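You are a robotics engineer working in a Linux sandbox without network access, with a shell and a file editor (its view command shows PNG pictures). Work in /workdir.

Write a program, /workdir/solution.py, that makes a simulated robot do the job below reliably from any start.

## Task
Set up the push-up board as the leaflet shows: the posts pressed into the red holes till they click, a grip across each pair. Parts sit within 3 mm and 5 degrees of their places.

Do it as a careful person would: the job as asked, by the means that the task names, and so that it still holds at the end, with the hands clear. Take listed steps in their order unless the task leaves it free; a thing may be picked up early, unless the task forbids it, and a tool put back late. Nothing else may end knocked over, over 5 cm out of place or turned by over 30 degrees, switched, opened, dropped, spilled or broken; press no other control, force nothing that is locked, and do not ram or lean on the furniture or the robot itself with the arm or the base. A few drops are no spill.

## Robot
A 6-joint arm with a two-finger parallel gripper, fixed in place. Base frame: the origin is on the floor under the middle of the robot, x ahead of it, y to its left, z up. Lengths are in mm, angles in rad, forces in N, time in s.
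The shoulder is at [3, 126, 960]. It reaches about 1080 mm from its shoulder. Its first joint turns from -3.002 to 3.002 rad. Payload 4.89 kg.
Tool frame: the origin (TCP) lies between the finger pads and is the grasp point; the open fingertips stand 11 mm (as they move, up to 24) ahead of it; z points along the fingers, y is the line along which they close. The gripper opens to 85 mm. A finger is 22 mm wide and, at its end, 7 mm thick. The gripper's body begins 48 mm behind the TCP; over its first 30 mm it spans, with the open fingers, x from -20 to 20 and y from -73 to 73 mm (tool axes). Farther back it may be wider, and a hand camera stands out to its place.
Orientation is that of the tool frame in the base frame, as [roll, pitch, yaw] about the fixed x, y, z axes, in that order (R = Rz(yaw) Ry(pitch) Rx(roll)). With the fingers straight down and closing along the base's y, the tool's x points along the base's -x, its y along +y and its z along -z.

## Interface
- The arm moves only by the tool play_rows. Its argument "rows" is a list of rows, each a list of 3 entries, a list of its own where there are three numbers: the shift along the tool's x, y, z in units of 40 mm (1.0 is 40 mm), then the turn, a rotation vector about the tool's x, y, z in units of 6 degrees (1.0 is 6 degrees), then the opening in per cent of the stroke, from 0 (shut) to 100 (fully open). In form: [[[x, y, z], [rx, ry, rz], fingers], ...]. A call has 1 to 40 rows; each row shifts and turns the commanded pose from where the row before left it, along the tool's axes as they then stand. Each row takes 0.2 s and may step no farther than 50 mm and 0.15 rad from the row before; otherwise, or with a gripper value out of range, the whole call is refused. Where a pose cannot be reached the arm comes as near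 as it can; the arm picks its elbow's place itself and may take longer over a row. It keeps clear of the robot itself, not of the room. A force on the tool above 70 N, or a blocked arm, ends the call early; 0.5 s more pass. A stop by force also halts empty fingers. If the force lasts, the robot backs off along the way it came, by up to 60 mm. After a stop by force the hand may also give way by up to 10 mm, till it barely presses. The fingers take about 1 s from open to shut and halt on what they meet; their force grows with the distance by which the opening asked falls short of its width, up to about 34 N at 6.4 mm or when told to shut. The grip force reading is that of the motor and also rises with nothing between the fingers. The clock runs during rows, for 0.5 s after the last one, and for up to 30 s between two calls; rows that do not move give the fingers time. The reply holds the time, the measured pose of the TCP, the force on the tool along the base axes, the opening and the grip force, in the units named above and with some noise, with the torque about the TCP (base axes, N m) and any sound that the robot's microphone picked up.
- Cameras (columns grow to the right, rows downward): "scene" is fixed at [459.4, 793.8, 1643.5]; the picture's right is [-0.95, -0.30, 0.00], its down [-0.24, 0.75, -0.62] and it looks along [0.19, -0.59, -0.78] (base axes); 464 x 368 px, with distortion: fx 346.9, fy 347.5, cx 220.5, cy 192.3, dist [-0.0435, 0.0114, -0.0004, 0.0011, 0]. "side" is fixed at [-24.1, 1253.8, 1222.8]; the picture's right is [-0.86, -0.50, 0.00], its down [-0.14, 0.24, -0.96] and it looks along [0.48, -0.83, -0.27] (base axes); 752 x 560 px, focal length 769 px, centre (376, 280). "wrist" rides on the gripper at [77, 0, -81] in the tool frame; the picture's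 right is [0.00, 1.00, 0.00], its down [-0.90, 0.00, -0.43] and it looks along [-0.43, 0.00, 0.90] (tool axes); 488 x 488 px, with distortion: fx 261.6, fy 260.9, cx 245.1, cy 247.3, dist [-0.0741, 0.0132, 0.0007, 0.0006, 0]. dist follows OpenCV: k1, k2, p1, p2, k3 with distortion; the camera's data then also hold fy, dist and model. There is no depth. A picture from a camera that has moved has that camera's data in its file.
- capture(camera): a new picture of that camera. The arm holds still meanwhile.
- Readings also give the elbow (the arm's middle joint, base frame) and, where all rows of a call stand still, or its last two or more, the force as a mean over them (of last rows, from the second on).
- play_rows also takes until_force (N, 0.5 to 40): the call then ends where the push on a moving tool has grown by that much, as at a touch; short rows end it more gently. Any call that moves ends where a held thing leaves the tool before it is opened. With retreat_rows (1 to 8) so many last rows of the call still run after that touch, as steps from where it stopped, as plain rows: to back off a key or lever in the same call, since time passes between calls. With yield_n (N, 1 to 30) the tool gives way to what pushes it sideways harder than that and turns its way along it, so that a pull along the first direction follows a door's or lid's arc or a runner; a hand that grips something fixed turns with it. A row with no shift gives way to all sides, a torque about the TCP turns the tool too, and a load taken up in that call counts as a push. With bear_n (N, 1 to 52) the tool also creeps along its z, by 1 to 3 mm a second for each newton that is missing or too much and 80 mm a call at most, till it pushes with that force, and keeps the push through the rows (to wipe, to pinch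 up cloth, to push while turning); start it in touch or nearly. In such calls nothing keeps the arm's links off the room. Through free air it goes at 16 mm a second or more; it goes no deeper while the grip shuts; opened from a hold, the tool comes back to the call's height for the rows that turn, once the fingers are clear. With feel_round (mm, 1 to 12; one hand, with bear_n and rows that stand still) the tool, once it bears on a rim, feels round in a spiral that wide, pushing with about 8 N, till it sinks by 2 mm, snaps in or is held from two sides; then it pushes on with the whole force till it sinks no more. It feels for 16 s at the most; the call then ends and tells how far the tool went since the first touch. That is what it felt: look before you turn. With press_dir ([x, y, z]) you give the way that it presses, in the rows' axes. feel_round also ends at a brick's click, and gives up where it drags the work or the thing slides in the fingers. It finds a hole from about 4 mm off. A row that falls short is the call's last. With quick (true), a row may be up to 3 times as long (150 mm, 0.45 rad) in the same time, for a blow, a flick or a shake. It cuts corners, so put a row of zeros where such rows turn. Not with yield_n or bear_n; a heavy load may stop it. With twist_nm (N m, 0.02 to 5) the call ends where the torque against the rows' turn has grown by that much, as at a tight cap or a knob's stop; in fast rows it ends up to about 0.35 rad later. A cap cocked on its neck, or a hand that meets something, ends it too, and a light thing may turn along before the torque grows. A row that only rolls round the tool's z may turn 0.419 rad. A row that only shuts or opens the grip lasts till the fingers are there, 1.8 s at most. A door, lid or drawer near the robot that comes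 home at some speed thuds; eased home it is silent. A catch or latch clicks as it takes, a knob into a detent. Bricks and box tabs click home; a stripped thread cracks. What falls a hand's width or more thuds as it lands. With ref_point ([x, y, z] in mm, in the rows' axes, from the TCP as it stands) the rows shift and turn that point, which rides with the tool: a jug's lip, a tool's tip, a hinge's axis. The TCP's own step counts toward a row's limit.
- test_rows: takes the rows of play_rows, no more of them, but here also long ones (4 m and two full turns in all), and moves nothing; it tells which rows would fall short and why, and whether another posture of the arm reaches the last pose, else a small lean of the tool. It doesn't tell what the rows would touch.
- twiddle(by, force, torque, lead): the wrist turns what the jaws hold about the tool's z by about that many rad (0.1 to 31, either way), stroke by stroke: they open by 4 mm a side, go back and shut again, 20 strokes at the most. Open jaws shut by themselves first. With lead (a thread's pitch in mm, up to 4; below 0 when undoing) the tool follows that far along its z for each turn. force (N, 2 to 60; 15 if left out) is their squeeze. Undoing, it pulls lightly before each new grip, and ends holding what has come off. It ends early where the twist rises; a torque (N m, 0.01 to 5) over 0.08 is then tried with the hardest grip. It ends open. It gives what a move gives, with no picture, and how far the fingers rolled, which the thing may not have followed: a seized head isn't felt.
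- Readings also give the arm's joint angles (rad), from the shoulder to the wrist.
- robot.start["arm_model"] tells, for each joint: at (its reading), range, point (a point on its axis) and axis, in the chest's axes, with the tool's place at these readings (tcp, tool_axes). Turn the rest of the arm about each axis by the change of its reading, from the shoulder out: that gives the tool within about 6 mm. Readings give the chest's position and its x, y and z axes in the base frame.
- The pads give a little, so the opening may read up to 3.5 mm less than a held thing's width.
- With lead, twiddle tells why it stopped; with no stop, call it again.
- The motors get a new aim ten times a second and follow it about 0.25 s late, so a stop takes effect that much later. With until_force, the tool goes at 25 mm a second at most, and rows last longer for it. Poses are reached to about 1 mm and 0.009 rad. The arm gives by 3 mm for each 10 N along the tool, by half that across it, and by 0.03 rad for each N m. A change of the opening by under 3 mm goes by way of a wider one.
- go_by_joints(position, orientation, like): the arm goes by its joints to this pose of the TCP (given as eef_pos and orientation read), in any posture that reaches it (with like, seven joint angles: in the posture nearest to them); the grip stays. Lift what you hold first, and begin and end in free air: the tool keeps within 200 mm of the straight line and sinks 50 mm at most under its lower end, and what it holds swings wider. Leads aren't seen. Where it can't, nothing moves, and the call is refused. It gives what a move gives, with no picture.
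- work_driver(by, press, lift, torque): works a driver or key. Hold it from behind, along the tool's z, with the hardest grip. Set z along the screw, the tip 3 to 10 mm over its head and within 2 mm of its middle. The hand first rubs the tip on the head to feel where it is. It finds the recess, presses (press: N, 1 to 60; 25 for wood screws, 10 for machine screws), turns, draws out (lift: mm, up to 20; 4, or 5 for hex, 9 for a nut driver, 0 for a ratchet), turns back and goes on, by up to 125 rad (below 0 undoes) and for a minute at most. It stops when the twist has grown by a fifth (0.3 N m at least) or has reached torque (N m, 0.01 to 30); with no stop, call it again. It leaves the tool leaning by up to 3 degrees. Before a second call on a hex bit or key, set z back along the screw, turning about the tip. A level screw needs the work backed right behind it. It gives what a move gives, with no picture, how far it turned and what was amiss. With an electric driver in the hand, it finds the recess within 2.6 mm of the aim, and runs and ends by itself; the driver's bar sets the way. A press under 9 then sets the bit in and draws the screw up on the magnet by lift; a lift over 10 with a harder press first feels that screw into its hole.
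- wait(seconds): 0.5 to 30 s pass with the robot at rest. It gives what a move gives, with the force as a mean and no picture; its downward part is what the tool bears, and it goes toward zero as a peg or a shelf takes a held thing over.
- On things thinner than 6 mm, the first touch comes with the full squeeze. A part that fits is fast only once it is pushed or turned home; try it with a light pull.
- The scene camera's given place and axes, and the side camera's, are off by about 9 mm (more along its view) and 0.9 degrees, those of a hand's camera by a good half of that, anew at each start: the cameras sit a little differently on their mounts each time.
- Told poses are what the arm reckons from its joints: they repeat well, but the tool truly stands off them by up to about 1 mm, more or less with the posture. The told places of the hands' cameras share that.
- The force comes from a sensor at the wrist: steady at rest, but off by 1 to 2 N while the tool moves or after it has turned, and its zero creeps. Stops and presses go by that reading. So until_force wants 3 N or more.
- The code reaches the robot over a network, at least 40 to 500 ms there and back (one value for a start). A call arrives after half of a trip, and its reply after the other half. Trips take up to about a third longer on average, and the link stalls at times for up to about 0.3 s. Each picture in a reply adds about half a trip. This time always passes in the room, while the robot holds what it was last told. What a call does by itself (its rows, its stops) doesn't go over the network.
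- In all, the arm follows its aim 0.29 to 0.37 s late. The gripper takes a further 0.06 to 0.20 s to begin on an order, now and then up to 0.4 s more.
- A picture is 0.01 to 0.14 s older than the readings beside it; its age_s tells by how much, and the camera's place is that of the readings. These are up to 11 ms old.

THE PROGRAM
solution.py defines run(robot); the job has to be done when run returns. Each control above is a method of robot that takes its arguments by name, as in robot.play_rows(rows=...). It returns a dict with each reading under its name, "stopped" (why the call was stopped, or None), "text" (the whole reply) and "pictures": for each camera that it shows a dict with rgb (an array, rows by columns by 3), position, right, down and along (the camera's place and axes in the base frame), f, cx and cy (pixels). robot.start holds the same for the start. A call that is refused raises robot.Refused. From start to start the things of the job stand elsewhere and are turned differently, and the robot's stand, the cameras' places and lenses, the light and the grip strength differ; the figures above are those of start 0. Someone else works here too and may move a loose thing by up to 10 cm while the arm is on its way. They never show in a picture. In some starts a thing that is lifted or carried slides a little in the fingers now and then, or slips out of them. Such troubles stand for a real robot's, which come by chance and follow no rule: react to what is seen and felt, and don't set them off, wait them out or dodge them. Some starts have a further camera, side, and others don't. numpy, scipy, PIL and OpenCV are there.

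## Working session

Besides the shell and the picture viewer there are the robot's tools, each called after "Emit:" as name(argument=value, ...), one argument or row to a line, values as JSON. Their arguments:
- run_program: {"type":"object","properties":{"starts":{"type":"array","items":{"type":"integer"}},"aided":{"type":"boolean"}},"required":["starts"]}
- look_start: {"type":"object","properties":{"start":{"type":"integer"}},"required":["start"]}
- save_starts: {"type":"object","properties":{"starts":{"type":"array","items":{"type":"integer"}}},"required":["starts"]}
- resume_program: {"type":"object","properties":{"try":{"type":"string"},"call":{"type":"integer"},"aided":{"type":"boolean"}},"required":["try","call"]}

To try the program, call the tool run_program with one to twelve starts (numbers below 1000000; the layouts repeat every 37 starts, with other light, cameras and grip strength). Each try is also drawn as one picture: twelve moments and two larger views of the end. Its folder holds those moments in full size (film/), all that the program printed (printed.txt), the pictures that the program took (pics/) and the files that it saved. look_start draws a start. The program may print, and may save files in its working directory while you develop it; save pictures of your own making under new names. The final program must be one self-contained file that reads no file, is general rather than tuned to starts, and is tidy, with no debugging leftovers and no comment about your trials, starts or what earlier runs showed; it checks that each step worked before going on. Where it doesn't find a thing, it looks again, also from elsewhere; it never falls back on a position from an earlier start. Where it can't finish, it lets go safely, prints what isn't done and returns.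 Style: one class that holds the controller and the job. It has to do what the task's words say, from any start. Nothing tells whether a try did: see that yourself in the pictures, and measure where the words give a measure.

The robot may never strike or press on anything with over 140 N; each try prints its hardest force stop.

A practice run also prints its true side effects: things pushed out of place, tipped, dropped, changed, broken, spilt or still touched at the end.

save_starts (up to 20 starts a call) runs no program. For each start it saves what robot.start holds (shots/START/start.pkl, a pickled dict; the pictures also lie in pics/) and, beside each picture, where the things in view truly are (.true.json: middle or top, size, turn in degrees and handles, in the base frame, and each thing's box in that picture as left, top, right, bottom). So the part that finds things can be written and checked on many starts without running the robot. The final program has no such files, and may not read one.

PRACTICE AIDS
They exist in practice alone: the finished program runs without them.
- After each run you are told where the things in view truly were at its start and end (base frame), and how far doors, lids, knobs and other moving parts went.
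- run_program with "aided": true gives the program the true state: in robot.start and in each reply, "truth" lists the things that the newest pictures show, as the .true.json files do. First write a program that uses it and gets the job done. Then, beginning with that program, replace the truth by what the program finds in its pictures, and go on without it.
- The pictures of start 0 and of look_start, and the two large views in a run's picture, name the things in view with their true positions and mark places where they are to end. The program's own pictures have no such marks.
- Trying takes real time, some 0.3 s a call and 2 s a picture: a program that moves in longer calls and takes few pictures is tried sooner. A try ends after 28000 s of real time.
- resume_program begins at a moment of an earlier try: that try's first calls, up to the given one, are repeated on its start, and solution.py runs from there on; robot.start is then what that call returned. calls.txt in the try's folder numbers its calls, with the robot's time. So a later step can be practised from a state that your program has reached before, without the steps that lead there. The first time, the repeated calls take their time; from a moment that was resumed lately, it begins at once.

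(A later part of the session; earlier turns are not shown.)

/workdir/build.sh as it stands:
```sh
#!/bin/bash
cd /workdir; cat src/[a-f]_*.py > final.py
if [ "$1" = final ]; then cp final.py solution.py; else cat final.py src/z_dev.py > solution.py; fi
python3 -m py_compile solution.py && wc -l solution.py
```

View /workdir/runs/034_start310/film.png

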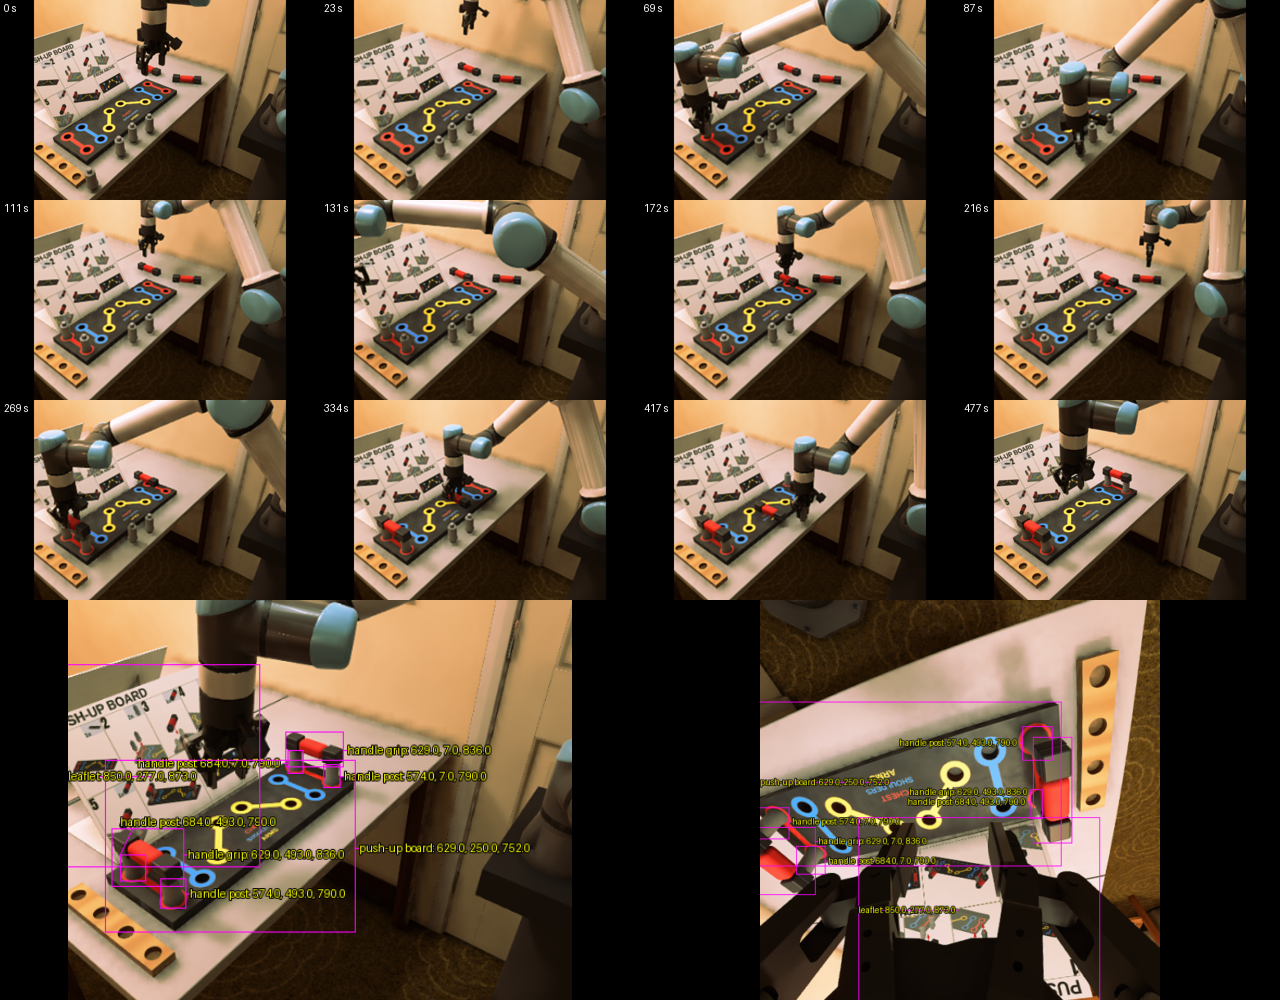

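```bash
cd /workdir && rm -rf src_v5 && cp -r src src_v5 && ./build.sh final && python3 - <<'E'
import ast,re,collections
s=open('solution.py').read(); t=ast.parse(s)
names=collections.Counter(re.findall(r'[A-Za-z_]\w*',s))
defs=[n.name for n in ast.walk(t) if isinstance(n,(ast.FunctionDef,ast.ClassDef))]
defs+=[n.id for n in ast.walk(t) if isinstance(n,ast.Name) and isinstance(n.ctx,ast.Store)]
defs+=[a.asname or a.name for n in ast.walk(t) if isinstance(n,(ast.Import,ast.ImportFrom)) for a in n.names]
defs+=[n.attr for n in ast.walk(t) if isinstance(n,ast.Attribute) and isinstance(n.ctx,ast.Store)]
defs+=[a.arg for n in ast.walk(t) if isinstance(n,ast.arguments) for a in n.args]
print([d for d in set(defs) if names[d]<2])
print(max(len(l) for l in s.split('\n')))
print(re.findall(r'open\(|pickle|truth|start\d|trial|debug|TODO',s))
E
cat src/b_geo.py src/c_vision.py
```

```text
1659 solution.py
['__init__']
110
['trial', 'trial', 'trial', 'trial']

# ---------------------------------------------------------------- geometry

def pose(position=(0, 0, 0), rotation=(0, 0, 0)):
    """A pose from a position and a rotation vector or matrix."""
    result = np.eye(4)
    rotation = np.asarray(rotation, float)
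    result[:3, :3] = rotation if rotation.ndim == 2 else cv2.Rodrigues(rotation)[0]
    result[:3, 3] = position
    return result


def turn(axis, angle):
    return pose(rotation=np.asarray(axis, float) * angle)


def inverse(frame):
    return pose(-frame[:3, 3] @ frame[:3, :3], frame[:3, :3].T)


def apply(frame, points):
    return np.asarray(points, float) @ frame[:3, :3].T + frame[:3, 3]


def unit(vectors):
    return vectors / np.maximum(np.linalg.norm(vectors, axis=-1, keepdims=True), 1e-9)


def rotation_vector(frame):
    return Rotation.from_matrix(frame[:3, :3]).as_rotvec()


def heading(vector):
    return np.arctan2(vector[1], vector[0])


def box_distance(points, half):
    """Signed distance from a box about the origin."""
    beyond = np.abs(points) - half
    return np.linalg.norm(np.maximum(beyond, 0), axis=-1) + np.minimum(beyond.max(-1), 0)


def box_corners(low, high):
    return np.array(list(product(*zip(low, high))), float)


def fingertip(opening):
    """How far the fingertips stand ahead of the TCP."""
    return np.interp(opening, [0, 20, 40, 60, 85], [24, 23.7, 22, 18.5, 11])


# ---------------------------------------------------------------- pictures

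def make_view(picture):
    """A picture with its camera, its sharp-edge gradients and a mask of what may be used."""
    rgb = np.ascontiguousarray(picture['rgb'][..., :3])
    axes = np.array([picture['right'], picture['down'], picture['along']], float).T
    told = pose(picture['position'], Rotation.from_matrix(axes).as_matrix())
    tone = np.log(rgb.astype(np.float32) + 40)
    band = cv2.GaussianBlur(tone, (0, 0), 0.8) - 0.85 * cv2.GaussianBlur(tone, (0, 0), 2.4)
    slope = [cv2.Sobel(band, cv2.CV_32F, *order, scale=0.125) for order in ((1, 0), (0, 1))]
    noise = max(np.percentile(np.linalg.norm(np.dstack(slope), axis=2), 30), 0.002)
    return SimpleNamespace(
        rgb=rgb, told=told, pose=told, colours=None,
        slope=[s / np.float32(noise) for s in slope],
        focal=np.array([picture['f'], picture.get('fy', picture['f'])], float),
        centre=np.array([picture['cx'], picture['cy']], float),
        dist=np.asarray(picture.get('dist', np.zeros(5)), float),
        free=np.pad(np.ones(np.subtract(rgb.shape[:2], 8), np.uint8), 4))


def pixels(view, points):
    """Where points given in the camera's frame show; those far out of view land outside."""
    flat = points[..., :2] / np.maximum(points[..., 2:], 1e-3)
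    x, y = flat[..., 0], flat[..., 1]
    r2 = np.minimum(x * x + y * y, 3.0)
    k1, k2, p1, p2, k3 = view.dist
    skew = np.stack([2 * p1 * x * y + p2 * (r2 + 2 * x * x),
                     2 * p2 * x * y + p1 * (r2 + 2 * y * y)], -1) * (r2 < 3)[..., None]
    bent = flat * (1 + r2 * (k1 + r2 * (k2 + r2 * k3)))[..., None] + skew
    return np.clip(view.centre + view.focal * bent, -3000, 3000)


def project(view, points):
    return pixels(view, apply(inverse(view.pose), points))


def on_level(view, spots, height):
    """Where the rays through these pixels meet a level plane."""
    lens = np.array([[view.focal[0], 0, view.centre[0]], [0, view.focal[1], view.centre[1]], Z])
    flat = cv2.undistortPoints(np.asarray(spots, float).reshape(-1, 1, 2), lens, view.dist)[:, 0]
    rays = np.c_[flat, np.ones(len(flat))] @ view.pose[:3, :3].T
    eye = view.pose[:3, 3]
    return eye + rays * ((height - eye[2]) / np.minimum(rays[:, 2:], -1e-3))


def sample(image, spots, method=cv2.INTER_LINEAR):
    spots = np.asarray(spots, np.float32)
    if not spots.size:
        return np.zeros(spots.shape[:-1] + image.shape[2:], image.dtype)
    if spots.ndim == 2:
        return sample(image, spots[None], method)[0]
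    return cv2.remap(image, spots[..., 0], spots[..., 1], method)


def cover(view, mask, points):
    """Clears the mask where the hull of these points shows."""
    points = apply(inverse(view.pose), points)
    points = ((points[:, None] * [[[[0.75]]], [[[1.0]]], [[[0.5]]]]
               + points * [[[[0.25]]], [[[0.0]]], [[[0.5]]]]).reshape(-1, 3))
    points = points[points[:, 2] > 5]
    if len(points) > 2:
        cv2.fillConvexPoly(mask, cv2.convexHull(np.rint(pixels(view, points)).astype(np.int32)), 0)


def masked(view, outlines):
    """The view without what these sets of points hide."""
    copy = SimpleNamespace(**vars(view))
    copy.free = view.free.copy()
    for outline in outlines:
        cover(copy, copy.free, outline)
    return copy


def hide_gripper(view, hand, opening):
    gap, tip = opening / 2, fingertip(opening)
    parts = [box_corners((-11.5, gap - 0.3, tip - 39), (11, gap + 8, tip)),
             np.r_[box_corners((-9, gap + 5, tip - 8), (9, gap + 11, tip - 8)),
                   box_corners((-15, gap, tip - 55), (15, gap + 27, tip - 38))],
             np.r_[box_corners((-20, gap - 1, tip - 54), (20, gap + 30, tip - 40)),
                   box_corners((-20, 8, -75), (20, 75, -75))],
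             box_corners((-20, 0, -80), (26, 36, -57))]
    for part, side in product(parts, (1, -1)):
        cover(view, view.free, apply(hand, part * [1, side, 1]))


def balanced(view):
    """The picture with the colour cast taken out, going by its bright, pale parts."""
    rgb = cv2.GaussianBlur(view.rgb, (0, 0), 0.7).astype(np.float32) + 1
    values = rgb[view.free > 0][::7]
    values = values[values.min(1) >= np.percentile(values.min(1), 80)]
    spread = np.ptp(values, axis=1) / values.max(1)
    white = np.median(values[spread <= np.median(spread)], axis=0)
    return rgb * np.clip(white.mean() / white, 0.8, 1.25) / white.mean()


def colour_mask(view, colour):
    """How much of the colour each pixel has, from 0 to 1."""
    if view.colours is None:
        rgb = balanced(view)
        hue, saturation, value = cv2.split(cv2.cvtColor(rgb, cv2.COLOR_RGB2HSV))
        view.colours = {'red': (saturation > 0.33) & (value > 0.25) & ((hue < 17) | (hue > 340)),
                        'wood': np.clip((rgb[..., :2].min(2) - rgb[..., 2]) / 0.25, 0, 1),
                        'grey': saturation < 0.46}
    return view.colours[colour] * view.free


def colour_share(views, colour, points):
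    """For each point, the share of the views showing it in which it has the colour."""
    hits, looks = np.zeros((2,) + points.shape[:-1])
    for view in views:
        spots = project(view, points)
        hits += sample(colour_mask(view, colour), spots, cv2.INTER_NEAREST)
        looks += sample(view.free, spots, cv2.INTER_NEAREST)
    return np.ma.masked_where(looks == 0, hits / np.maximum(looks, 1))


# ---------------------------------------------------------------- edge models
# Each takes the eye in the thing's frame and gives the visible edge points and their tangents.

def circle(centre, radius, angles):
    out = np.c_[np.cos(angles), np.sin(angles), np.zeros(len(angles))]
    return centre + radius * out, np.c_[-out[:, 1], out[:, 0], out[:, 2]]


def segment(start, end, spacing):
    start, end = np.asarray(start, float), np.asarray(end, float)
    count = max(int(np.linalg.norm(end - start) / spacing), 1)
    shares = (np.arange(count)[:, None] + 0.5) / count
    return start + shares * (end - start), np.tile(unit(end - start), (count, 1))


def gather(edges, eye=None, inside=None):
    """Joins edges, leaving out the points that the thing itself hides."""
    points, tangents = (np.concatenate(part) for part in zip(*edges))
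    if inside is None:
        return points, tangents
    steps = np.array([2.5, 5, 8, 12, 17, 23, 31, 42, 56, 75])[:, None, None]
    seen = ~inside(points + steps * unit(eye - points)).any(0)
    return points[seen], tangents[seen]


def inside_post(points):
    radius = np.interp(points[..., 2], *POST_PROFILE.T, left=0, right=0)
    return np.hypot(points[..., 0], points[..., 1]) < radius - 0.4


def post_edges(eye):
    toward, distance = heading(eye), np.hypot(eye[0], eye[1])
    edges = []
    for index, count in ((0, 12), (3, 24), (6, 32), (9, 12)):
        height, radius = POST_PROFILE[index]
        edges.append(circle(height * Z, radius, np.arange(count) * 2 * np.pi / count))
    if eye[2] - POST_LENGTH > 1.2 * distance:
        height, radius = POST_PROFILE[8]
        edges.append(circle(height * Z, radius, toward + np.pi + np.linspace(-1.3, 1.3, 7)))
    for index, side in product((1, 3, 5, 7), (1, -1)):
        (low, radius), (high, _) = POST_PROFILE[index:index + 2]
        if distance > 1.3 * radius:
            angle = toward + side * np.arccos(radius / distance)
            out = radius * np.array([np.cos(angle), np.sin(angle), 0])
            slant = distance / np.hypot(distance, eye[2] - low)
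            edges.append(segment(out + low * Z, out + high * Z, 3.2 / max(slant, 0.2)))
    return gather(edges, eye, inside_post)


def inside_grip(points):
    folded = np.concatenate([np.abs(points[..., :1]), points[..., 1:]], -1)
    return np.any([box_distance(folded - box[:3], box[3:6] - box[6]) < box[6] - 0.3
                   for box in GRIP_BOXES], axis=0)


def grip_edges(eye):
    boxes = np.r_[GRIP_BOXES, GRIP_BOXES[:2] * [-1, 1, 1, 1, 1, 1, 1]]
    edges = []
    for along, first, second in product(range(3), (1, -1), (1, -1)):
        line, one, other = np.roll(np.eye(3), -along, axis=0) * [[1], [first], [second]]
        halves = boxes[:, 3:6] - boxes[:, 6:]
        centres = boxes[:, :3] + (one + other) * halves
        outs = unit(np.cross(line, centres - eye))
        centres += boxes[:, 6:] * outs * np.sign(outs @ one)[:, None]
        for index in np.flatnonzero((outs @ one) * (outs @ other) > 0):
            reach = line * halves[index]
            edges.append(segment(centres[index] - reach, centres[index] + reach, 3.5))
    return gather(edges, eye, inside_grip)


def board_edges(eye):
    angles = np.linspace(0.55, 2 * np.pi - 0.55, 30)
    return gather([circle(ring, RING_RADIUS, heading(RINGS[index ^ 1] - ring) + angles)
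                   for index, ring in enumerate(RINGS)])


def leaflet_sheet():
    """The printed sheet's frame within the leaflet's: x to the left, y up the slope."""
    slope = np.sin(LEAFLET_LEAN) * X + np.cos(LEAFLET_LEAN) * Z
    return pose(rotation=np.c_[Y, slope, np.cross(Y, slope)])


def leaflet_edges(eye):
    side, top = LEAFLET_WIDTH / 2, LEAFLET_LENGTH
    lines = [(-side, 0, side, 0), (-side, top, side, top), (-side, 0, -side, top),
             (side, 0, side, top), (-202, 143, 202, 143), (-202, 276, 202, 276),
             (101, 8, 101, 276), (0, 143, 0, 276), (-101, 143, -101, 276), (-51, 8, -51, 143),
             (-57, 44, -196, 44), (-57, 91, -196, 91), (-57, 44, -57, 91), (-196, 44, -196, 91)]
    sheet = leaflet_sheet()
    return gather([segment(*apply(sheet, [(a, b, 0), (c, d, 0)]), 16) for a, b, c, d in lines])


def leaflet_hull(leaflet):
    side = LEAFLET_WIDTH / 2
    corners = np.r_[apply(leaflet_sheet(), [(side, LEAFLET_LENGTH, 0), (-side, LEAFLET_LENGTH, 0)]),
                    box_corners((0, -side, 0), (LEAFLET_DEPTH, side, 0))[::2]]
    return apply(leaflet, corners)


# ---------------------------------------------------------------- matching

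def match_edges(view, seen_as, edges, reach):
    """Seeks the model's edges across their length, up to `reach` pixels off.

    seen_as is the thing's pose in the camera's frame. Gives the model's points, the edges'
    normals, the pixels found, how far off they lie and how sure each find is (0 to 1).
    """
    points, tangents = edges(inverse(seen_as)[:3, 3])
    spots = pixels(view, apply(seen_as, points))
    usable = sample(view.free, spots, cv2.INTER_NEAREST) > 0
    if usable.sum() < 4:
        return None
    points, tangents, spots = points[usable], tangents[usable], spots[usable]
    along = unit(pixels(view, apply(seen_as, points + 0.2 * tangents)) - spots)
    normals = along[:, ::-1] * [1, -1]
    offsets = np.arange(-reach - 0.5, reach + 0.51, 0.5)
    lines = spots[:, None] + offsets[:, None] * normals[:, None]
    dx, dy = (sum(sample(slope, lines + shift * along[:, None], cv2.INTER_CUBIC)
                  for shift in (-1.2, 0, 1.2)) / 3 for slope in view.slope)
    across, lengthwise = (np.linalg.norm(dx * way[:, :1, None] + dy * way[:, 1:, None], axis=2)
                          for way in (normals, along))
    before, here, after = across[:, :-2], across[:, 1:-1], across[:, 2:]
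    strength = np.maximum(here - 1.5 * lengthwise[:, 1:-1], 0)
    sure = (here >= before) * (here >= after) * strength ** 2 / (strength ** 2 + 2.0)
    sure *= here > 0.35 * maximum_filter(across, (1, 11))[:, 1:-1]
    merit = sure * (strength + 1) ** 0.2 * np.exp(-0.5 * (offsets[1:-1] / reach) ** 2)
    best = (np.arange(len(points)), merit.argmax(1))
    bend = np.minimum(before[best] - 2 * here[best] + after[best], -1e-6)
    off = offsets[1:-1][best[1]] + np.clip(0.25 * (before[best] - after[best]) / bend, -0.3, 0.3)
    return SimpleNamespace(points=points, tangents=tangents, normals=normals, off=off, sure=sure[best],
                           found=spots + off[:, None] * normals)


def fit_edges(views, edges, seen_as, spread, reaches, values=None):
    """Fits parameters, expected within `spread` of zero, to the edges in the views."""
    spread = np.asarray(spread, float)
    values = np.zeros(len(spread)) if values is None else values
    for reach in reaches:
        normal, pull = np.eye(len(spread)), -values / spread
        for view in views:
            match = match_edges(view, seen_as(values, view), edges, reach)
            if match is None:
                continue
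            trials = values + np.r_[np.zeros((1, len(spread))), np.diag(spread * 1e-3)]
            misses = np.array([((pixels(view, apply(seen_as(trial, view), match.points))
                                 - match.found) * match.normals).sum(1) for trial in trials])
            slopes = (misses[1:] - misses[0]) / 1e-3
            weights = match.sure / (1 + (misses[0] / (0.35 * reach)) ** 2) ** 2
            normal += (slopes * weights) @ slopes.T
            pull -= (slopes * weights) @ misses[0]
        values = values + spread * np.linalg.solve(normal, pull)
    return values


def support(views, edges, frame, axis=X):
    """The share of the model's visible edges that the views bear out, and their number.

    The edges along the axis and those across it count alike, however many there are of each.
    """
    borne, counts = np.zeros((2, 2))
    for view in views:
        match = match_edges(view, inverse(view.pose) @ frame, edges, 2.0)
        if match is not None:
            group = (np.abs(match.tangents @ axis) > 0.7).astype(int)
            borne += np.bincount(group, match.sure * np.exp(-0.5 * (match.off / 0.9) ** 2), 2)
            counts += np.bincount(group, minlength=2)
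    return np.sqrt(np.prod(borne / (counts + 4))), counts.sum()


def fit_pose(views, edges, frame, spread, about=None, reaches=(5, 4, 3, 2, 2, 1.5)):
    """Refines a pose; spread is that of its shift and turn along the axes of `about`."""
    about = pose(frame[:3, 3]) if about is None else about
    local, spread = inverse(about) @ frame, np.asarray(spread, float)
    free = np.eye(6)[spread > 0]

    def moved(values):
        change = values @ free
        return about @ pose(change[:3], change[3:]) @ local

    return moved(fit_edges(views, edges, lambda values, view: inverse(view.pose) @ moved(values),
                           spread[spread > 0], reaches))


def level_grid(area, height, step):
    xs, ys = np.arange(area[0], area[1], step), np.arange(area[2], area[3], step)
    return np.dstack([*np.meshgrid(xs, ys, indexing='ij'), np.full((len(xs), len(ys)), height)])


def edge_field(view, area, height, step, blur):
    """Edge directions (as doubled angles) and the view's mask, both laid onto a level plane."""
    tensor = ((view.slope[0] + 1j * view.slope[1]) ** 2).sum(2)
    energy = cv2.GaussianBlur(np.abs(tensor).astype(np.float32), (0, 0), 1.3)
    field = tensor / (np.maximum(np.abs(tensor), 1.3 * energy) + 3.0) * view.free
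    field = cv2.GaussianBlur(np.dstack([field.real, field.imag]).astype(np.float32), (0, 0), blur)
    spots = project(view, level_grid(area, height, step))
    field = sample(field, spots) @ [1, 1j]
    way = np.sqrt(field)
    way = sum(factor * (way.real * change[..., 0] + way.imag * change[..., 1])
              for factor, change in zip((1, 1j), np.gradient(spots, axis=(0, 1))))
    field = np.abs(field) * np.exp(2j * np.angle(way))
    return field.astype(np.complex64), sample(view.free, spots, cv2.INTER_NEAREST)


def scan(views, edges, stances, area, level, count, step=4.0, blur=1.2):
    """The best poses in the area for a thing in any of the stances, its edges near this level."""
    grain, border, cell = 1.5, 450.0, 25
    wide = np.add(area, [-border, border, -border, border])
    fields = [edge_field(view, wide, level, grain, blur) for view in views]
    places = level_grid(area, 0.0, step)
    scores = np.zeros((len(stances),) + places.shape[:2])
    for i, j in product(*(range(0, size, cell) for size in places.shape[:2])):
        patch = places[i:i + cell, j:j + cell]
        middle = patch.mean((0, 1))
        shifts = patch[:, 0, 0] - middle[0], patch[0, :, 1] - middle[1]
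        probes = patch[::4, ::4].reshape(-1, 3) + level * Z
        showing = [(view, field) for view, field in zip(views, fields)
                   if sample(view.free, project(view, probes), cv2.INTER_NEAREST).any()]
        for index, stance in enumerate(stances):
            frame = pose(middle) @ stance
            total, number = np.zeros((2,) + patch.shape[:2])
            for view, (field, usable) in showing:
                eye = view.pose[:3, 3]
                points, tangents = edges(apply(inverse(frame), eye))
                rays, tangents = apply(frame, points) - eye, tangents @ frame[:3, :3].T
                scale = (level - eye[2]) / np.minimum(rays[:, 2], -1)
                ways = (tangents - rays * tangents[:, 2:] / np.minimum(rays[:, 2:], -1)) @ [1, 1j, 0]
                rows, columns = (np.clip(np.rint(
                    (eye[k] + scale[:, None] * (rays[:, k:k + 1] + shifts[k]) - wide[2 * k]) / grain
                ), 0, field.shape[k] - 1).astype(np.int32) for k in (0, 1))
                flat = (rows[:, :, None] * field.shape[1] + columns[:, None]).reshape(-1, total.size)
                wanted = -np.exp(-2j * np.angle(ways)).astype(np.complex64)
                total += (wanted @ field.take(flat)).real.reshape(total.shape)
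                number += usable.take(flat).sum(0).reshape(total.shape)
            scores[index, i:i + cell, j:j + cell] = total / (number + 60)
    best = scores.max(0)
    peaks = np.argwhere(best == maximum_filter(best, 5))
    peaks = peaks[np.argsort(-best[tuple(peaks.T)])[:count]]
    return [pose(places[i, j]) @ stances[scores[:, i, j].argmax()] for i, j in peaks]


def spot_holes(view, height):
    """Dark, round holes at this height, as (the colour round it, x + iy)."""
    rgb = balanced(view)
    value = rgb.max(2)
    bright = (value > cv2.GaussianBlur(value, (0, 0), 6) + 0.02) * view.free
    contours, nesting = cv2.findContours(bright, cv2.RETR_CCOMP, cv2.CHAIN_APPROX_NONE)
    holes = []
    for contour, links in zip(contours, nesting[0] if contours else []):
        if links[3] < 0 or len(contour) < 6:
            continue
        outline = on_level(view, contour, height)[:, :2].astype(np.float32)
        shape, width = cv2.moments(outline), cv2.minEnclosingCircle(outline)[1]
        if max(0.35 * HOLE_RADIUS ** 2, 0.5 * width ** 2) < shape['m00'] / np.pi < 2.2 * HOLE_RADIUS ** 2:
            x, y = shape['m10'] / shape['m00'], shape['m01'] / shape['m00']
            ring = circle(np.array([x, y, height]), (HOLE_RADIUS + RING_RADIUS) / 2, np.arange(19) / 3)[0]
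            red, green, blue = np.median(sample(rgb, project(view, ring)), axis=0)
            colour = 'red' if green < 0.8 * red else 'blue' if blue > 1.05 * red else 'yellow'
            holes.append((colour, complex(x, y)))
    return holes


def spot_board(view, height):
    """The board's rough pose from its coloured rings, x away from the robot, and how many agree."""
    holes = spot_holes(view, height)
    model = RINGS @ [1, 1j, 0]
    pairs = np.array([(ring, spot) for ring, name in zip(model, RING_COLOURS)
                      for colour, spot in holes if colour == name]).reshape(-1, 2)
    best = np.zeros(len(pairs), bool)
    for (ring, spot), (ring2, spot2) in product(pairs, pairs):
        factor = (spot2 - spot) / (ring2 - ring) if abs(ring2 - ring) > 100 else 0j
        if factor.real > 0 and abs(abs(factor) - 1) < 0.12:
            agree = np.abs(spot + factor * (pairs[:, 0] - ring) - pairs[:, 1]) < 9
            best = agree if agree.sum() > best.sum() else best
    if best.sum() < 5:
        return None, 0
    rings, spots = pairs[best].T
    angle = np.angle(np.vdot(rings - rings.mean(), spots - spots.mean()))
    middle = spots.mean() - np.exp(1j * angle) * rings.mean()
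    return pose((middle.real, middle.imag, height), angle * Z), best.sum()


def calibrate(views, board):
    """The hand camera's true place on its mount and the board's pose, from several views."""
    def seen_as(values, view):
        return (inverse(view.told @ pose(values[:3], values[3:6]))
                @ board @ pose(values[6:9], values[9] * Z))

    sightings = []
    for view in views:
        rough, count = spot_board(view, board[2, 3])
        fits = [fit_pose([view], board_edges, frame, [6] * 3 + [0.02] * 3, reaches=(8, 6, 4, 3, 2, 1.5))
                for frame in ([board, rough] if count else [board])
                if np.abs(apply(frame, RINGS) - apply(board, RINGS)).max() < 45]
        shares = [support([view], board_edges, fit)[0] for fit in fits]
        if max(shares) > 0.7:
            spots = project(view, apply(fits[np.argmax(shares)], RINGS))
            shown = sample(view.free, spots, cv2.INTER_NEAREST) > 0
            sightings.append((view, RINGS[shown], spots[shown]))
    spread = np.array([3, 3, 6, 0.01, 0.01, 0.01, 30, 30, 10, 0.05])
    values = least_squares(lambda values: np.concatenate(
        [values / spread] + [(pixels(view, apply(seen_as(values, view), rings)) - spots).ravel()
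                             for view, rings, spots in sightings]),
        np.zeros(len(spread)), loss='soft_l1', x_scale=spread).x
    values = fit_edges(views, board_edges, seen_as, spread, (3, 2, 2, 1.5), values)
    if len(sightings) < 2 or np.abs(values / spread).max() > 6:
        raise RuntimeError('the views of the board do not agree')
    return pose(values[:3], values[3:6]), board @ pose(values[6:9], values[9] * Z)


def spot_grips(view, height):
    """Rough poses of grips, from red patches of the size of a grip's bar."""
    red = cv2.morphologyEx(colour_mask(view, 'red'), cv2.MORPH_OPEN, np.ones((3, 3)))
    found = []
    for contour in cv2.findContours(red, cv2.RETR_EXTERNAL, cv2.CHAIN_APPROX_NONE)[0]:
        outline = on_level(view, contour, height)[:, :2].astype(np.float32)
        shape = cv2.moments(outline)
        if 1100 < shape['m00'] < 4500 and shape['m00'] > 0.8 * cv2.contourArea(cv2.convexHull(outline)):
            angle = 0.5 * np.arctan2(2 * shape['mu11'], shape['mu20'] - shape['mu02'])
            found.append(pose((shape['m10'] / shape['m00'], shape['m01'] / shape['m00'], height), angle * Z))
    return found


def table_edges(views, board):
    """The table top's front edge and its two ends, as (x, low y, high y)."""
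    middle, step = board[:3, 3], 2.0
    area = np.add(middle[[0, 0, 1, 1]], [-450, 250, -900, 700])
    hull = apply(board, box_corners(-BOARD_SIZE / 2 - 10, BOARD_SIZE / 2 + 10) - BOARD_SIZE[2] / 2 * Z)
    field, looks = np.sum([edge_field(masked(view, [hull]), area, middle[2] - BOARD_SIZE[2], step, 1)
                           for view in views], 0).real
    grid = level_grid(area, middle[2], step) - middle
    limits = []
    for axis, side in ((0, -1), (1, -1), (1, 1)):
        near = np.abs(grid[..., 1 - axis]) < (400, 190)[axis]
        straightness = (1, -1)[axis] * (field * near).sum(1 - axis) / ((looks * near).sum(1 - axis) + 50)
        outward = side * grid[..., axis].mean(1 - axis)
        straightness[outward < BOARD_SIZE[axis] / 2] = 0
        limits.append(middle[axis] + side * outward[straightness >= 0.85 * straightness.max()].max())
    return tuple(limits)


def spot_rack(views, area, table_height):
    """The rack's pose, where a bar of its size stands out most as wood; None if none does."""
    grid = level_grid(area, table_height + 2 * RACK_HALF[2], 2.0)
    wood = colour_share(views, 'wood', grid).filled(0).astype(np.float32)
    window = level_grid((-150, 151, -150, 151), 0.0, 2.0)
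    best, rack = 0.2, None
    for angle in np.arange(0, np.pi, np.pi / 60):
        turned = apply(turn(Z, -angle), window)
        distance = box_distance(turned, RACK_HALF)
        rim = np.abs(distance - 8) <= 8
        bar, *sides = (cv2.filter2D(wood, -1, zone / zone.sum(), borderType=cv2.BORDER_REPLICATE)
                       for zone in (distance < 0, rim * (turned[..., 1] > 0), rim * (turned[..., 1] < 0)))
        contrast = bar - np.maximum(*sides)
        if contrast.max() > best:
            top = grid.reshape(-1, 3)[contrast.argmax()]
            best, rack = contrast.max(), pose(top - RACK_HALF[2] * Z, angle * Z)
    return rack
```

```bash
cd /workdir && sed -i 's/trials = values + np.r_/nudged = values + np.r_/; s/seen_as(trial, view), match.points/seen_as(guess, view), match.points/; s/for trial in trials\]/for guess in nudged]/' src/c_vision.py && ./build.sh final && grep -n -i 'trial\|nudged' solution.py; md5sum solution.py
cat > chk.py <<'E'
"""usage: paste 'truly, at the end' lines on stdin"""
import sys,re,numpy as np
for l in sys.stdin:
    if 'at the end (base' not in l: continue
    T=re.findall(r'([a-z\- ]+) middle \[([^\]]+)\], turned (-?[\d.]+)',l)
    print(T)
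E
rm chk.py; ls runs/033_start310; cat runs/033_start310/printed.txt
```

```text
1659 solution.py
357:            nudged = values + np.r_[np.zeros((1, len(spread))), np.diag(spread * 1e-3)]
359:                                 - match.found) * match.normals).sum(1) for guess in nudged])
d026b8659cf3576d1d3134d3e2a91b80  solution.py
calls.txt
dev.txt
film
film.png
pics
printed.txt
rec.pkl
solution.py
far left post: the post has slid in the fingers
right grip: the grip slipped out of the fingers
the board is set up
```

Emit:
run_program(
  starts=[600,601,602,603,604,605,606,607,608,609,610,611],
)

```text
start 600: the program ran to its end; ended at 436 s after 160 calls; force stops 0; side effects: none; picture: runs/035_start600/film.png
truly, at the start (base frame, mm): handle grip middle [547.0, -272.0, 757.0], turned 0.0 degrees; handle grip middle [604.0, -185.0, 757.0], turned -177.0 degrees; handle post middle [515.0, 488.0, 789.0], turned -90.0 degrees; handle post middle [837.0, 510.0, 784.0], turned -165.0 degrees; handle post middle [486.0, 372.0, 784.0], turned -127.0 degrees; handle post middle [453.0, 442.0, 784.0], turned 99.0 degrees; push-up board middle [630.0, 150.0, 752.0], turned -90.0 degrees
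truly, at the end (base frame, mm): handle grip middle [629.0, 392.0, 836.0], turned 0.0 degrees; handle grip middle [629.0, -93.0, 836.0], turned -180.0 degrees; handle post middle [684.0, 393.0, 790.0], turned -107.0 degrees; handle post middle [574.0, -93.0, 790.0], turned -165.0 degrees; handle post middle [684.0, -93.0, 790.0], turned -172.0 degrees; handle post middle [574.0, 393.0, 790.0], turned 54.0 degrees; push-up board middle [629.0, 150.0, 752.0], turned -90.0 degrees; leaflet middle [901.0, 255.0, 873.0], turned -89.0 degrees
truly, parts that move: light switch rocker turns from -7 (shut) to 7 (open) degrees: 7 at the start, 7 to 7 on the way, 7 at the end
right grip: the fingers met something on their way to the grip
the board is set up

start 601: the program ran to its end; ended at 324 s after 135 calls; force stops 0; side effects: none; picture: runs/035_start601/film.png
truly, at the start (base frame, mm): handle grip middle [615.0, -204.0, 757.0], turned 72.0 degrees; handle grip middle [825.0, -111.0, 757.0], turned -170.0 degrees; handle post middle [466.0, 541.0, 784.0], turned -127.0 degrees; handle post middle [478.0, 451.0, 784.0], turned 101.0 degrees; handle post middle [791.0, 477.0, 784.0], turned -23.0 degrees; handle post middle [654.0, 581.0, 784.0], turned 147.0 degrees; light switch rocker middle [650.0, -436.0, 1143.0], turned to 7.0 degrees (shut -7.0, open 7.0)
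truly, at the end (base frame, mm): handle grip middle [630.0, 442.0, 836.0], turned 180.0 degrees; handle grip middle [630.0, -43.0, 836.0], turned 180.0 degrees; handle post middle [575.0, 443.0, 790.0], turned -127.0 degrees; handle post middle [574.0, -43.0, 790.0], turned 55.0 degrees; handle post middle [684.0, -43.0, 790.0], turned -99.0 degrees; handle post middle [685.0, 443.0, 790.0], turned 86.0 degrees; push-up board middle [629.0, 200.0, 752.0], turned -90.0 degrees; leaflet middle [895.0, 151.0, 873.0], turned -88.0 degrees
truly, parts that move: light switch rocker turns from -7 (shut) to 7 (open) degrees: 7 at the start, 7 to 7 on the way, 7 at the end
the board is set up

start 602: the program ran to its end; ended at 376 s after 158 calls; force stops 0; side effects: none; picture: runs/035_start602/film.png
truly, at the start (base frame, mm): handle grip middle [529.0, -106.0, 757.0], turned 30.0 degrees; handle grip middle [731.0, -178.0, 757.0], turned 175.0 degrees; handle post middle [800.0, 607.0, 784.0], turned -163.0 degrees; handle post middle [471.0, 622.0, 784.0], turned -85.0 degrees; handle post middle [812.0, 442.0, 784.0], turned -61.0 degrees; handle post middle [477.0, 521.0, 784.0], turned 93.0 degrees; push-up board middle [630.0, 250.0, 752.0], turned -90.0 degrees; leaflet middle [910.0, 173.0, 873.0], turned -90.0 degrees
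truly, at the end (base frame, mm): handle grip middle [630.0, 6.0, 836.0], turned 0.0 degrees; handle grip middle [630.0, 493.0, 836.0], turned -180.0 degrees; handle post middle [685.0, 7.0, 790.0], turned 173.0 degrees; handle post middle [685.0, 493.0, 790.0], turned -99.0 degrees; handle post middle [575.0, 7.0, 790.0], turned -91.0 degrees; handle post middle [575.0, 493.0, 790.0], turned 79.0 degrees; push-up board middle [630.0, 250.0, 752.0], turned -90.0 degrees
truly, parts that move: light switch rocker turns from -7 (shut) to 7 (open) degrees: 7 at the start, 7 to 7 on the way, 7 at the end
near right post: the post has slid in the fingers
right grip: the fingers met something on their way to the grip
the board is set up

start 603: the program ran to its end; ended at 467 s after 183 calls; force stops 0; side effects: none; picture: runs/035_start603/film.png
truly, at the start (base frame, mm): handle grip middle [437.0, -275.0, 757.0], turned 78.0 degrees; handle grip middle [746.0, -267.0, 757.0], turned 102.0 degrees; handle post middle [362.0, 430.0, 784.0], turned -115.0 degrees; handle post middle [392.0, 220.0, 784.0], turned 174.0 degrees; handle post middle [797.0, 369.0, 757.0], turned 66.0 degrees; handle post middle [712.0, 431.0, 757.0], turned 88.0 degrees; push-up board middle [530.0, 100.0, 752.0], turned -90.0 degrees
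truly, at the end (base frame, mm): handle grip middle [530.0, -143.0, 836.0], turned -180.0 degrees; handle grip middle [530.0, 342.0, 836.0], turned -180.0 degrees; handle post middle [584.0, 343.0, 790.0], turned -145.0 degrees; handle post middle [474.0, 343.0, 790.0], turned -172.0 degrees; handle post middle [474.0, -143.0, 790.0], turned 78.0 degrees; handle post middle [584.0, -143.0, 790.0], turned 135.0 degrees; push-up board middle [529.0, 100.0, 752.0], turned -90.0 degrees; leaflet middle [789.0, 76.0, 873.0], turned -96.0 degrees
truly, parts that move: light switch rocker turns from -7 (shut) to 7 (open) degrees: 7 at the start, 7 to 7 on the way, 7 at the end
left grip: the grip slipped out of the fingers
the board is set up

start 604: the program ran to its end; ended at 338 s after 126 calls; force stops 0; side effects: none; picture: runs/035_start604/film.png
truly, at the start (base frame, mm): handle grip middle [538.0, -240.0, 757.0], turned 63.0 degrees; handle grip middle [688.0, -217.0, 757.0], turned -56.0 degrees; handle post middle [453.0, 558.0, 784.0], turned 1.0 degrees; handle post middle [487.0, 408.0, 784.0], turned -85.0 degrees; handle post middle [531.0, 582.0, 784.0], turned 115.0 degrees; handle post middle [852.0, 490.0, 784.0], turned 56.0 degrees; push-up board middle [630.0, 200.0, 752.0], turned -90.0 degrees; leaflet middle [879.0, 196.0, 873.0], turned -94.0 degrees
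truly, at the end (base frame, mm): handle grip middle [629.0, 443.0, 836.0], turned -180.0 degrees; handle grip middle [629.0, -43.0, 836.0], turned 0.0 degrees; handle post middle [574.0, 443.0, 790.0], turned -15.0 degrees; handle post middle [573.0, -43.0, 790.0], turned -130.0 degrees; handle post middle [684.0, 443.0, 790.0], turned 101.0 degrees; handle post middle [683.0, -43.0, 790.0], turned 40.0 degrees; push-up board middle [629.0, 200.0, 752.0], turned -90.0 degrees; leaflet middle [879.0, 196.0, 873.0], turned -94.0 degrees
truly, parts that move: light switch rocker turns from -7 (shut) to 7 (open) degrees: 7 at the start, 7 to 7 on the way, 7 at the end
the board is set up

start 605: the program ran to its end; ended at 287 s after 132 calls; force stops 0; side effects: none; picture: runs/035_start605/film.png
truly, at the start (base frame, mm): handle grip middle [572.0, -288.0, 757.0], turned 167.0 degrees; handle grip middle [800.0, -276.0, 757.0], turned 57.0 degrees; handle post middle [533.0, 369.0, 784.0], turned 94.0 degrees; handle post middle [623.0, 480.0, 784.0], turned -34.0 degrees; handle post middle [911.0, 375.0, 784.0], turned 60.0 degrees; handle post middle [533.0, 248.0, 784.0], turned 61.0 degrees; push-up board middle [680.0, 100.0, 752.0], turned -90.0 degrees
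truly, at the end (base frame, mm): handle grip middle [683.0, 343.0, 836.0], turned 180.0 degrees; handle grip middle [678.0, -143.0, 836.0], turned -1.0 degrees; handle post middle [628.0, 343.0, 790.0], turned 75.0 degrees; handle post middle [738.0, 343.0, 790.0], turned -49.0 degrees; handle post middle [734.0, -143.0, 790.0], turned 72.0 degrees; handle post middle [624.0, -143.0, 790.0], turned 23.0 degrees; push-up board middle [681.0, 100.0, 752.0], turned -90.0 degrees; leaflet middle [931.0, 99.0, 873.0], turned -94.0 degrees
truly, parts that move: light switch rocker turns from -7 (shut) to 7 (open) degrees: 7 at the start, 7 to 7 on the way, 7 at the end
near left post: the post was halted on its way
far right post: the post has slid in the fingers
the board is set up

start 606: the program ran to its end; ended at 307 s after 128 calls; force stops 0; side effects: none; picture: runs/035_start606/film.png
truly, at the start (base frame, mm): handle grip middle [560.0, -166.0, 757.0], turned 28.0 degrees; handle grip middle [790.0, -138.0, 757.0], turned -3.0 degrees; handle post middle [454.0, 576.0, 784.0], turned 138.0 degrees; handle post middle [474.0, 264.0, 784.0], turned -125.0 degrees; handle post middle [490.0, 345.0, 784.0], turned -16.0 degrees; handle post middle [479.0, 424.0, 784.0], turned -142.0 degrees; push-up board middle [630.0, 250.0, 752.0], turned -90.0 degrees; leaflet middle [850.0, 277.0, 873.0], turned -89.0 degrees
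truly, at the end (base frame, mm): handle grip middle [629.0, 8.0, 836.0], turned 0.0 degrees; handle grip middle [629.0, 493.0, 836.0], turned 0.0 degrees; handle post middle [684.0, 493.0, 790.0], turned 124.0 degrees; handle post middle [574.0, 7.0, 790.0], turned -155.0 degrees; handle post middle [684.0, 7.0, 790.0], turned -65.0 degrees; handle post middle [574.0, 493.0, 790.0], turned -157.0 degrees; push-up board middle [629.0, 250.0, 752.0], turned -90.0 degrees; leaflet middle [850.0, 277.0, 873.0], turned -89.0 degrees
truly, parts that move: light switch rocker turns from -7 (shut) to 7 (open) degrees: 7 at the start, 7 to 7 on the way, 7 at the end
the board is set up

start 607: the program ran to its end; ended at 331 s after 135 calls; force stops 0; side effects: none; picture: runs/035_start607/film.png
truly, at the start (base frame, mm): handle grip middle [747.0, -224.0, 757.0], turned 152.0 degrees; handle grip middle [465.0, -221.0, 757.0], turned 71.0 degrees; handle post middle [426.0, 410.0, 784.0], turned 83.0 degrees; handle post middle [424.0, 333.0, 784.0], turned -23.0 degrees; handle post middle [729.0, 415.0, 784.0], turned -8.0 degrees; handle post middle [629.0, 535.0, 784.0], turned 114.0 degrees; light switch rocker middle [600.0, -486.0, 1143.0], turned to 7.0 degrees (shut -7.0, open 7.0)
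truly, at the end (base frame, mm): handle grip middle [579.0, 393.0, 836.0], turned 180.0 degrees; handle grip middle [579.0, -93.0, 836.0], turned -180.0 degrees; handle post middle [633.0, -93.0, 790.0], turned 22.0 degrees; handle post middle [523.0, -93.0, 790.0], turned -83.0 degrees; handle post middle [524.0, 393.0, 790.0], turned -8.0 degrees; handle post middle [634.0, 393.0, 790.0], turned 68.0 degrees; push-up board middle [579.0, 150.0, 752.0], turned -90.0 degrees; leaflet middle [818.0, 129.0, 873.0], turned -92.0 degrees
truly, parts that move: light switch rocker turns from -7 (shut) to 7 (open) degrees: 7 at the start, 7 to 7 on the way, 7 at the end
the board is set up

start 608: the program ran to its end; ended at 389 s after 143 calls; force stops 0; side effects: none; picture: runs/035_start608/film.png
truly, at the start (base frame, mm): handle grip middle [502.0, -288.0, 757.0], turned -160.0 degrees; handle grip middle [674.0, -176.0, 757.0], turned 156.0 degrees; handle post middle [870.0, 469.0, 784.0], turned -159.0 degrees; handle post middle [412.0, 437.0, 784.0], turned -6.0 degrees; handle post middle [410.0, 534.0, 784.0], turned 116.0 degrees; handle post middle [734.0, 500.0, 784.0], turned -154.0 degrees
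truly, at the end (base frame, mm): handle grip middle [579.0, 442.0, 836.0], turned 180.0 degrees; handle grip middle [579.0, -44.0, 836.0], turned 180.0 degrees; handle post middle [523.0, -43.0, 790.0], turned -174.0 degrees; handle post middle [633.0, -43.0, 790.0], turned -51.0 degrees; handle post middle [634.0, 443.0, 790.0], turned 102.0 degrees; handle post middle [524.0, 443.0, 790.0], turned -154.0 degrees; push-up board middle [579.0, 200.0, 752.0], turned -90.0 degrees; leaflet middle [798.0, 170.0, 873.0], turned -91.0 degrees
truly, parts that move: light switch rocker turns from -7 (shut) to 7 (open) degrees: 7 at the start, 7 to 7 on the way, 7 at the end
the board is set up

start 609: the program ran to its end; ended at 445 s after 201 calls; force stops 0; side effects: none; picture: runs/035_start609/film.png
truly, at the start (base frame, mm): handle grip middle [682.0, -119.0, 757.0], turned 26.0 degrees; handle grip middle [761.0, -242.0, 757.0], turned -153.0 degrees; handle post middle [559.0, 615.0, 784.0], turned -66.0 degrees; handle post middle [967.0, 443.0, 784.0], turned 72.0 degrees; handle post middle [563.0, 350.0, 784.0], turned -51.0 degrees; handle post middle [873.0, 599.0, 784.0], turned -54.0 degrees; push-up board middle [730.0, 250.0, 752.0], turned -90.0 degrees; leaflet middle [977.0, 171.0, 873.0], turned -84.0 degrees
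truly, at the end (base frame, mm): handle grip middle [729.0, 7.0, 836.0], turned 0.0 degrees; handle grip middle [729.0, 493.0, 836.0], turned -180.0 degrees; handle post middle [785.0, 493.0, 790.0], turned -81.0 degrees; handle post middle [675.0, 7.0, 790.0], turned 57.0 degrees; handle post middle [785.0, 7.0, 790.0], turned -82.0 degrees; handle post middle [675.0, 493.0, 790.0], turned -39.0 degrees; push-up board middle [730.0, 250.0, 752.0], turned -90.0 degrees; leaflet middle [977.0, 171.0, 873.0], turned -84.0 degrees
truly, parts that move: light switch rocker turns from -7 (shut) to 7 (open) degrees: 7 at the start, 7 to 7 on the way, 7 at the end
far right post: the post was halted on its way
far right post: the post did not go home
far right post: the post did not go home
the board is set up

start 610: the program ran to its end; ended at 320 s after 128 calls; force stops 0; side effects: none; picture: runs/035_start610/film.png
truly, at the start (base frame, mm): handle grip middle [667.0, -206.0, 757.0], turned 14.0 degrees; handle grip middle [727.0, -306.0, 757.0], turned -164.0 degrees; handle post middle [575.0, 483.0, 784.0], turned -141.0 degrees; handle post middle [586.0, 347.0, 784.0], turned 45.0 degrees; handle post middle [749.0, 524.0, 784.0], turned -14.0 degrees; handle post middle [864.0, 493.0, 784.0], turned -103.0 degrees; push-up board middle [730.0, 150.0, 752.0], turned -90.0 degrees
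truly, at the end (base frame, mm): handle grip middle [730.0, -93.0, 836.0], turned 0.0 degrees; handle grip middle [730.0, 392.0, 836.0], turned -180.0 degrees; handle post middle [675.0, 393.0, 790.0], turned -126.0 degrees; handle post middle [674.0, -93.0, 790.0], turned 18.0 degrees; handle post middle [785.0, 393.0, 790.0], turned -29.0 degrees; handle post middle [784.0, -93.0, 790.0], turned -118.0 degrees; push-up board middle [730.0, 150.0, 752.0], turned -90.0 degrees; leaflet middle [998.0, 118.0, 873.0], turned -92.0 degrees
truly, parts that move: light switch rocker turns from -7 (shut) to 7 (open) degrees: 7 at the start, 7 to 7 on the way, 7 at the end
near right post: the post has slid in the fingers
the board is set up

start 611: the program ran to its end; ended at 382 s after 151 calls; force stops 0; side effects: none; picture: runs/035_start611/film.png
truly, at the start (base frame, mm): handle grip middle [435.0, -74.0, 757.0], turned 75.0 degrees; handle grip middle [681.0, -174.0, 757.0], turned 7.0 degrees; handle post middle [414.0, 664.0, 784.0], turned 43.0 degrees; handle post middle [798.0, 540.0, 784.0], turned -146.0 degrees; handle post middle [545.0, 683.0, 784.0], turned 102.0 degrees; handle post middle [835.0, 636.0, 784.0], turned -103.0 degrees
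truly, at the end (base frame, mm): handle grip middle [579.0, 543.0, 836.0], turned 180.0 degrees; handle grip middle [579.0, 57.0, 836.0], turned 0.0 degrees; handle post middle [634.0, 543.0, 790.0], turned 28.0 degrees; handle post middle [524.0, 57.0, 790.0], turned -131.0 degrees; handle post middle [524.0, 543.0, 790.0], turned 102.0 degrees; handle post middle [634.0, 57.0, 790.0], turned -148.0 degrees; push-up board middle [579.0, 300.0, 752.0], turned -90.0 degrees; leaflet middle [847.0, 261.0, 873.0], turned -91.0 degrees
truly, parts that move: light switch rocker turns from -7 (shut) to 7 (open) degrees: 7 at the start, 7 to 7 on the way, 7 at the end
left grip: the fingers met something on their way to the grip
the board is set up
```

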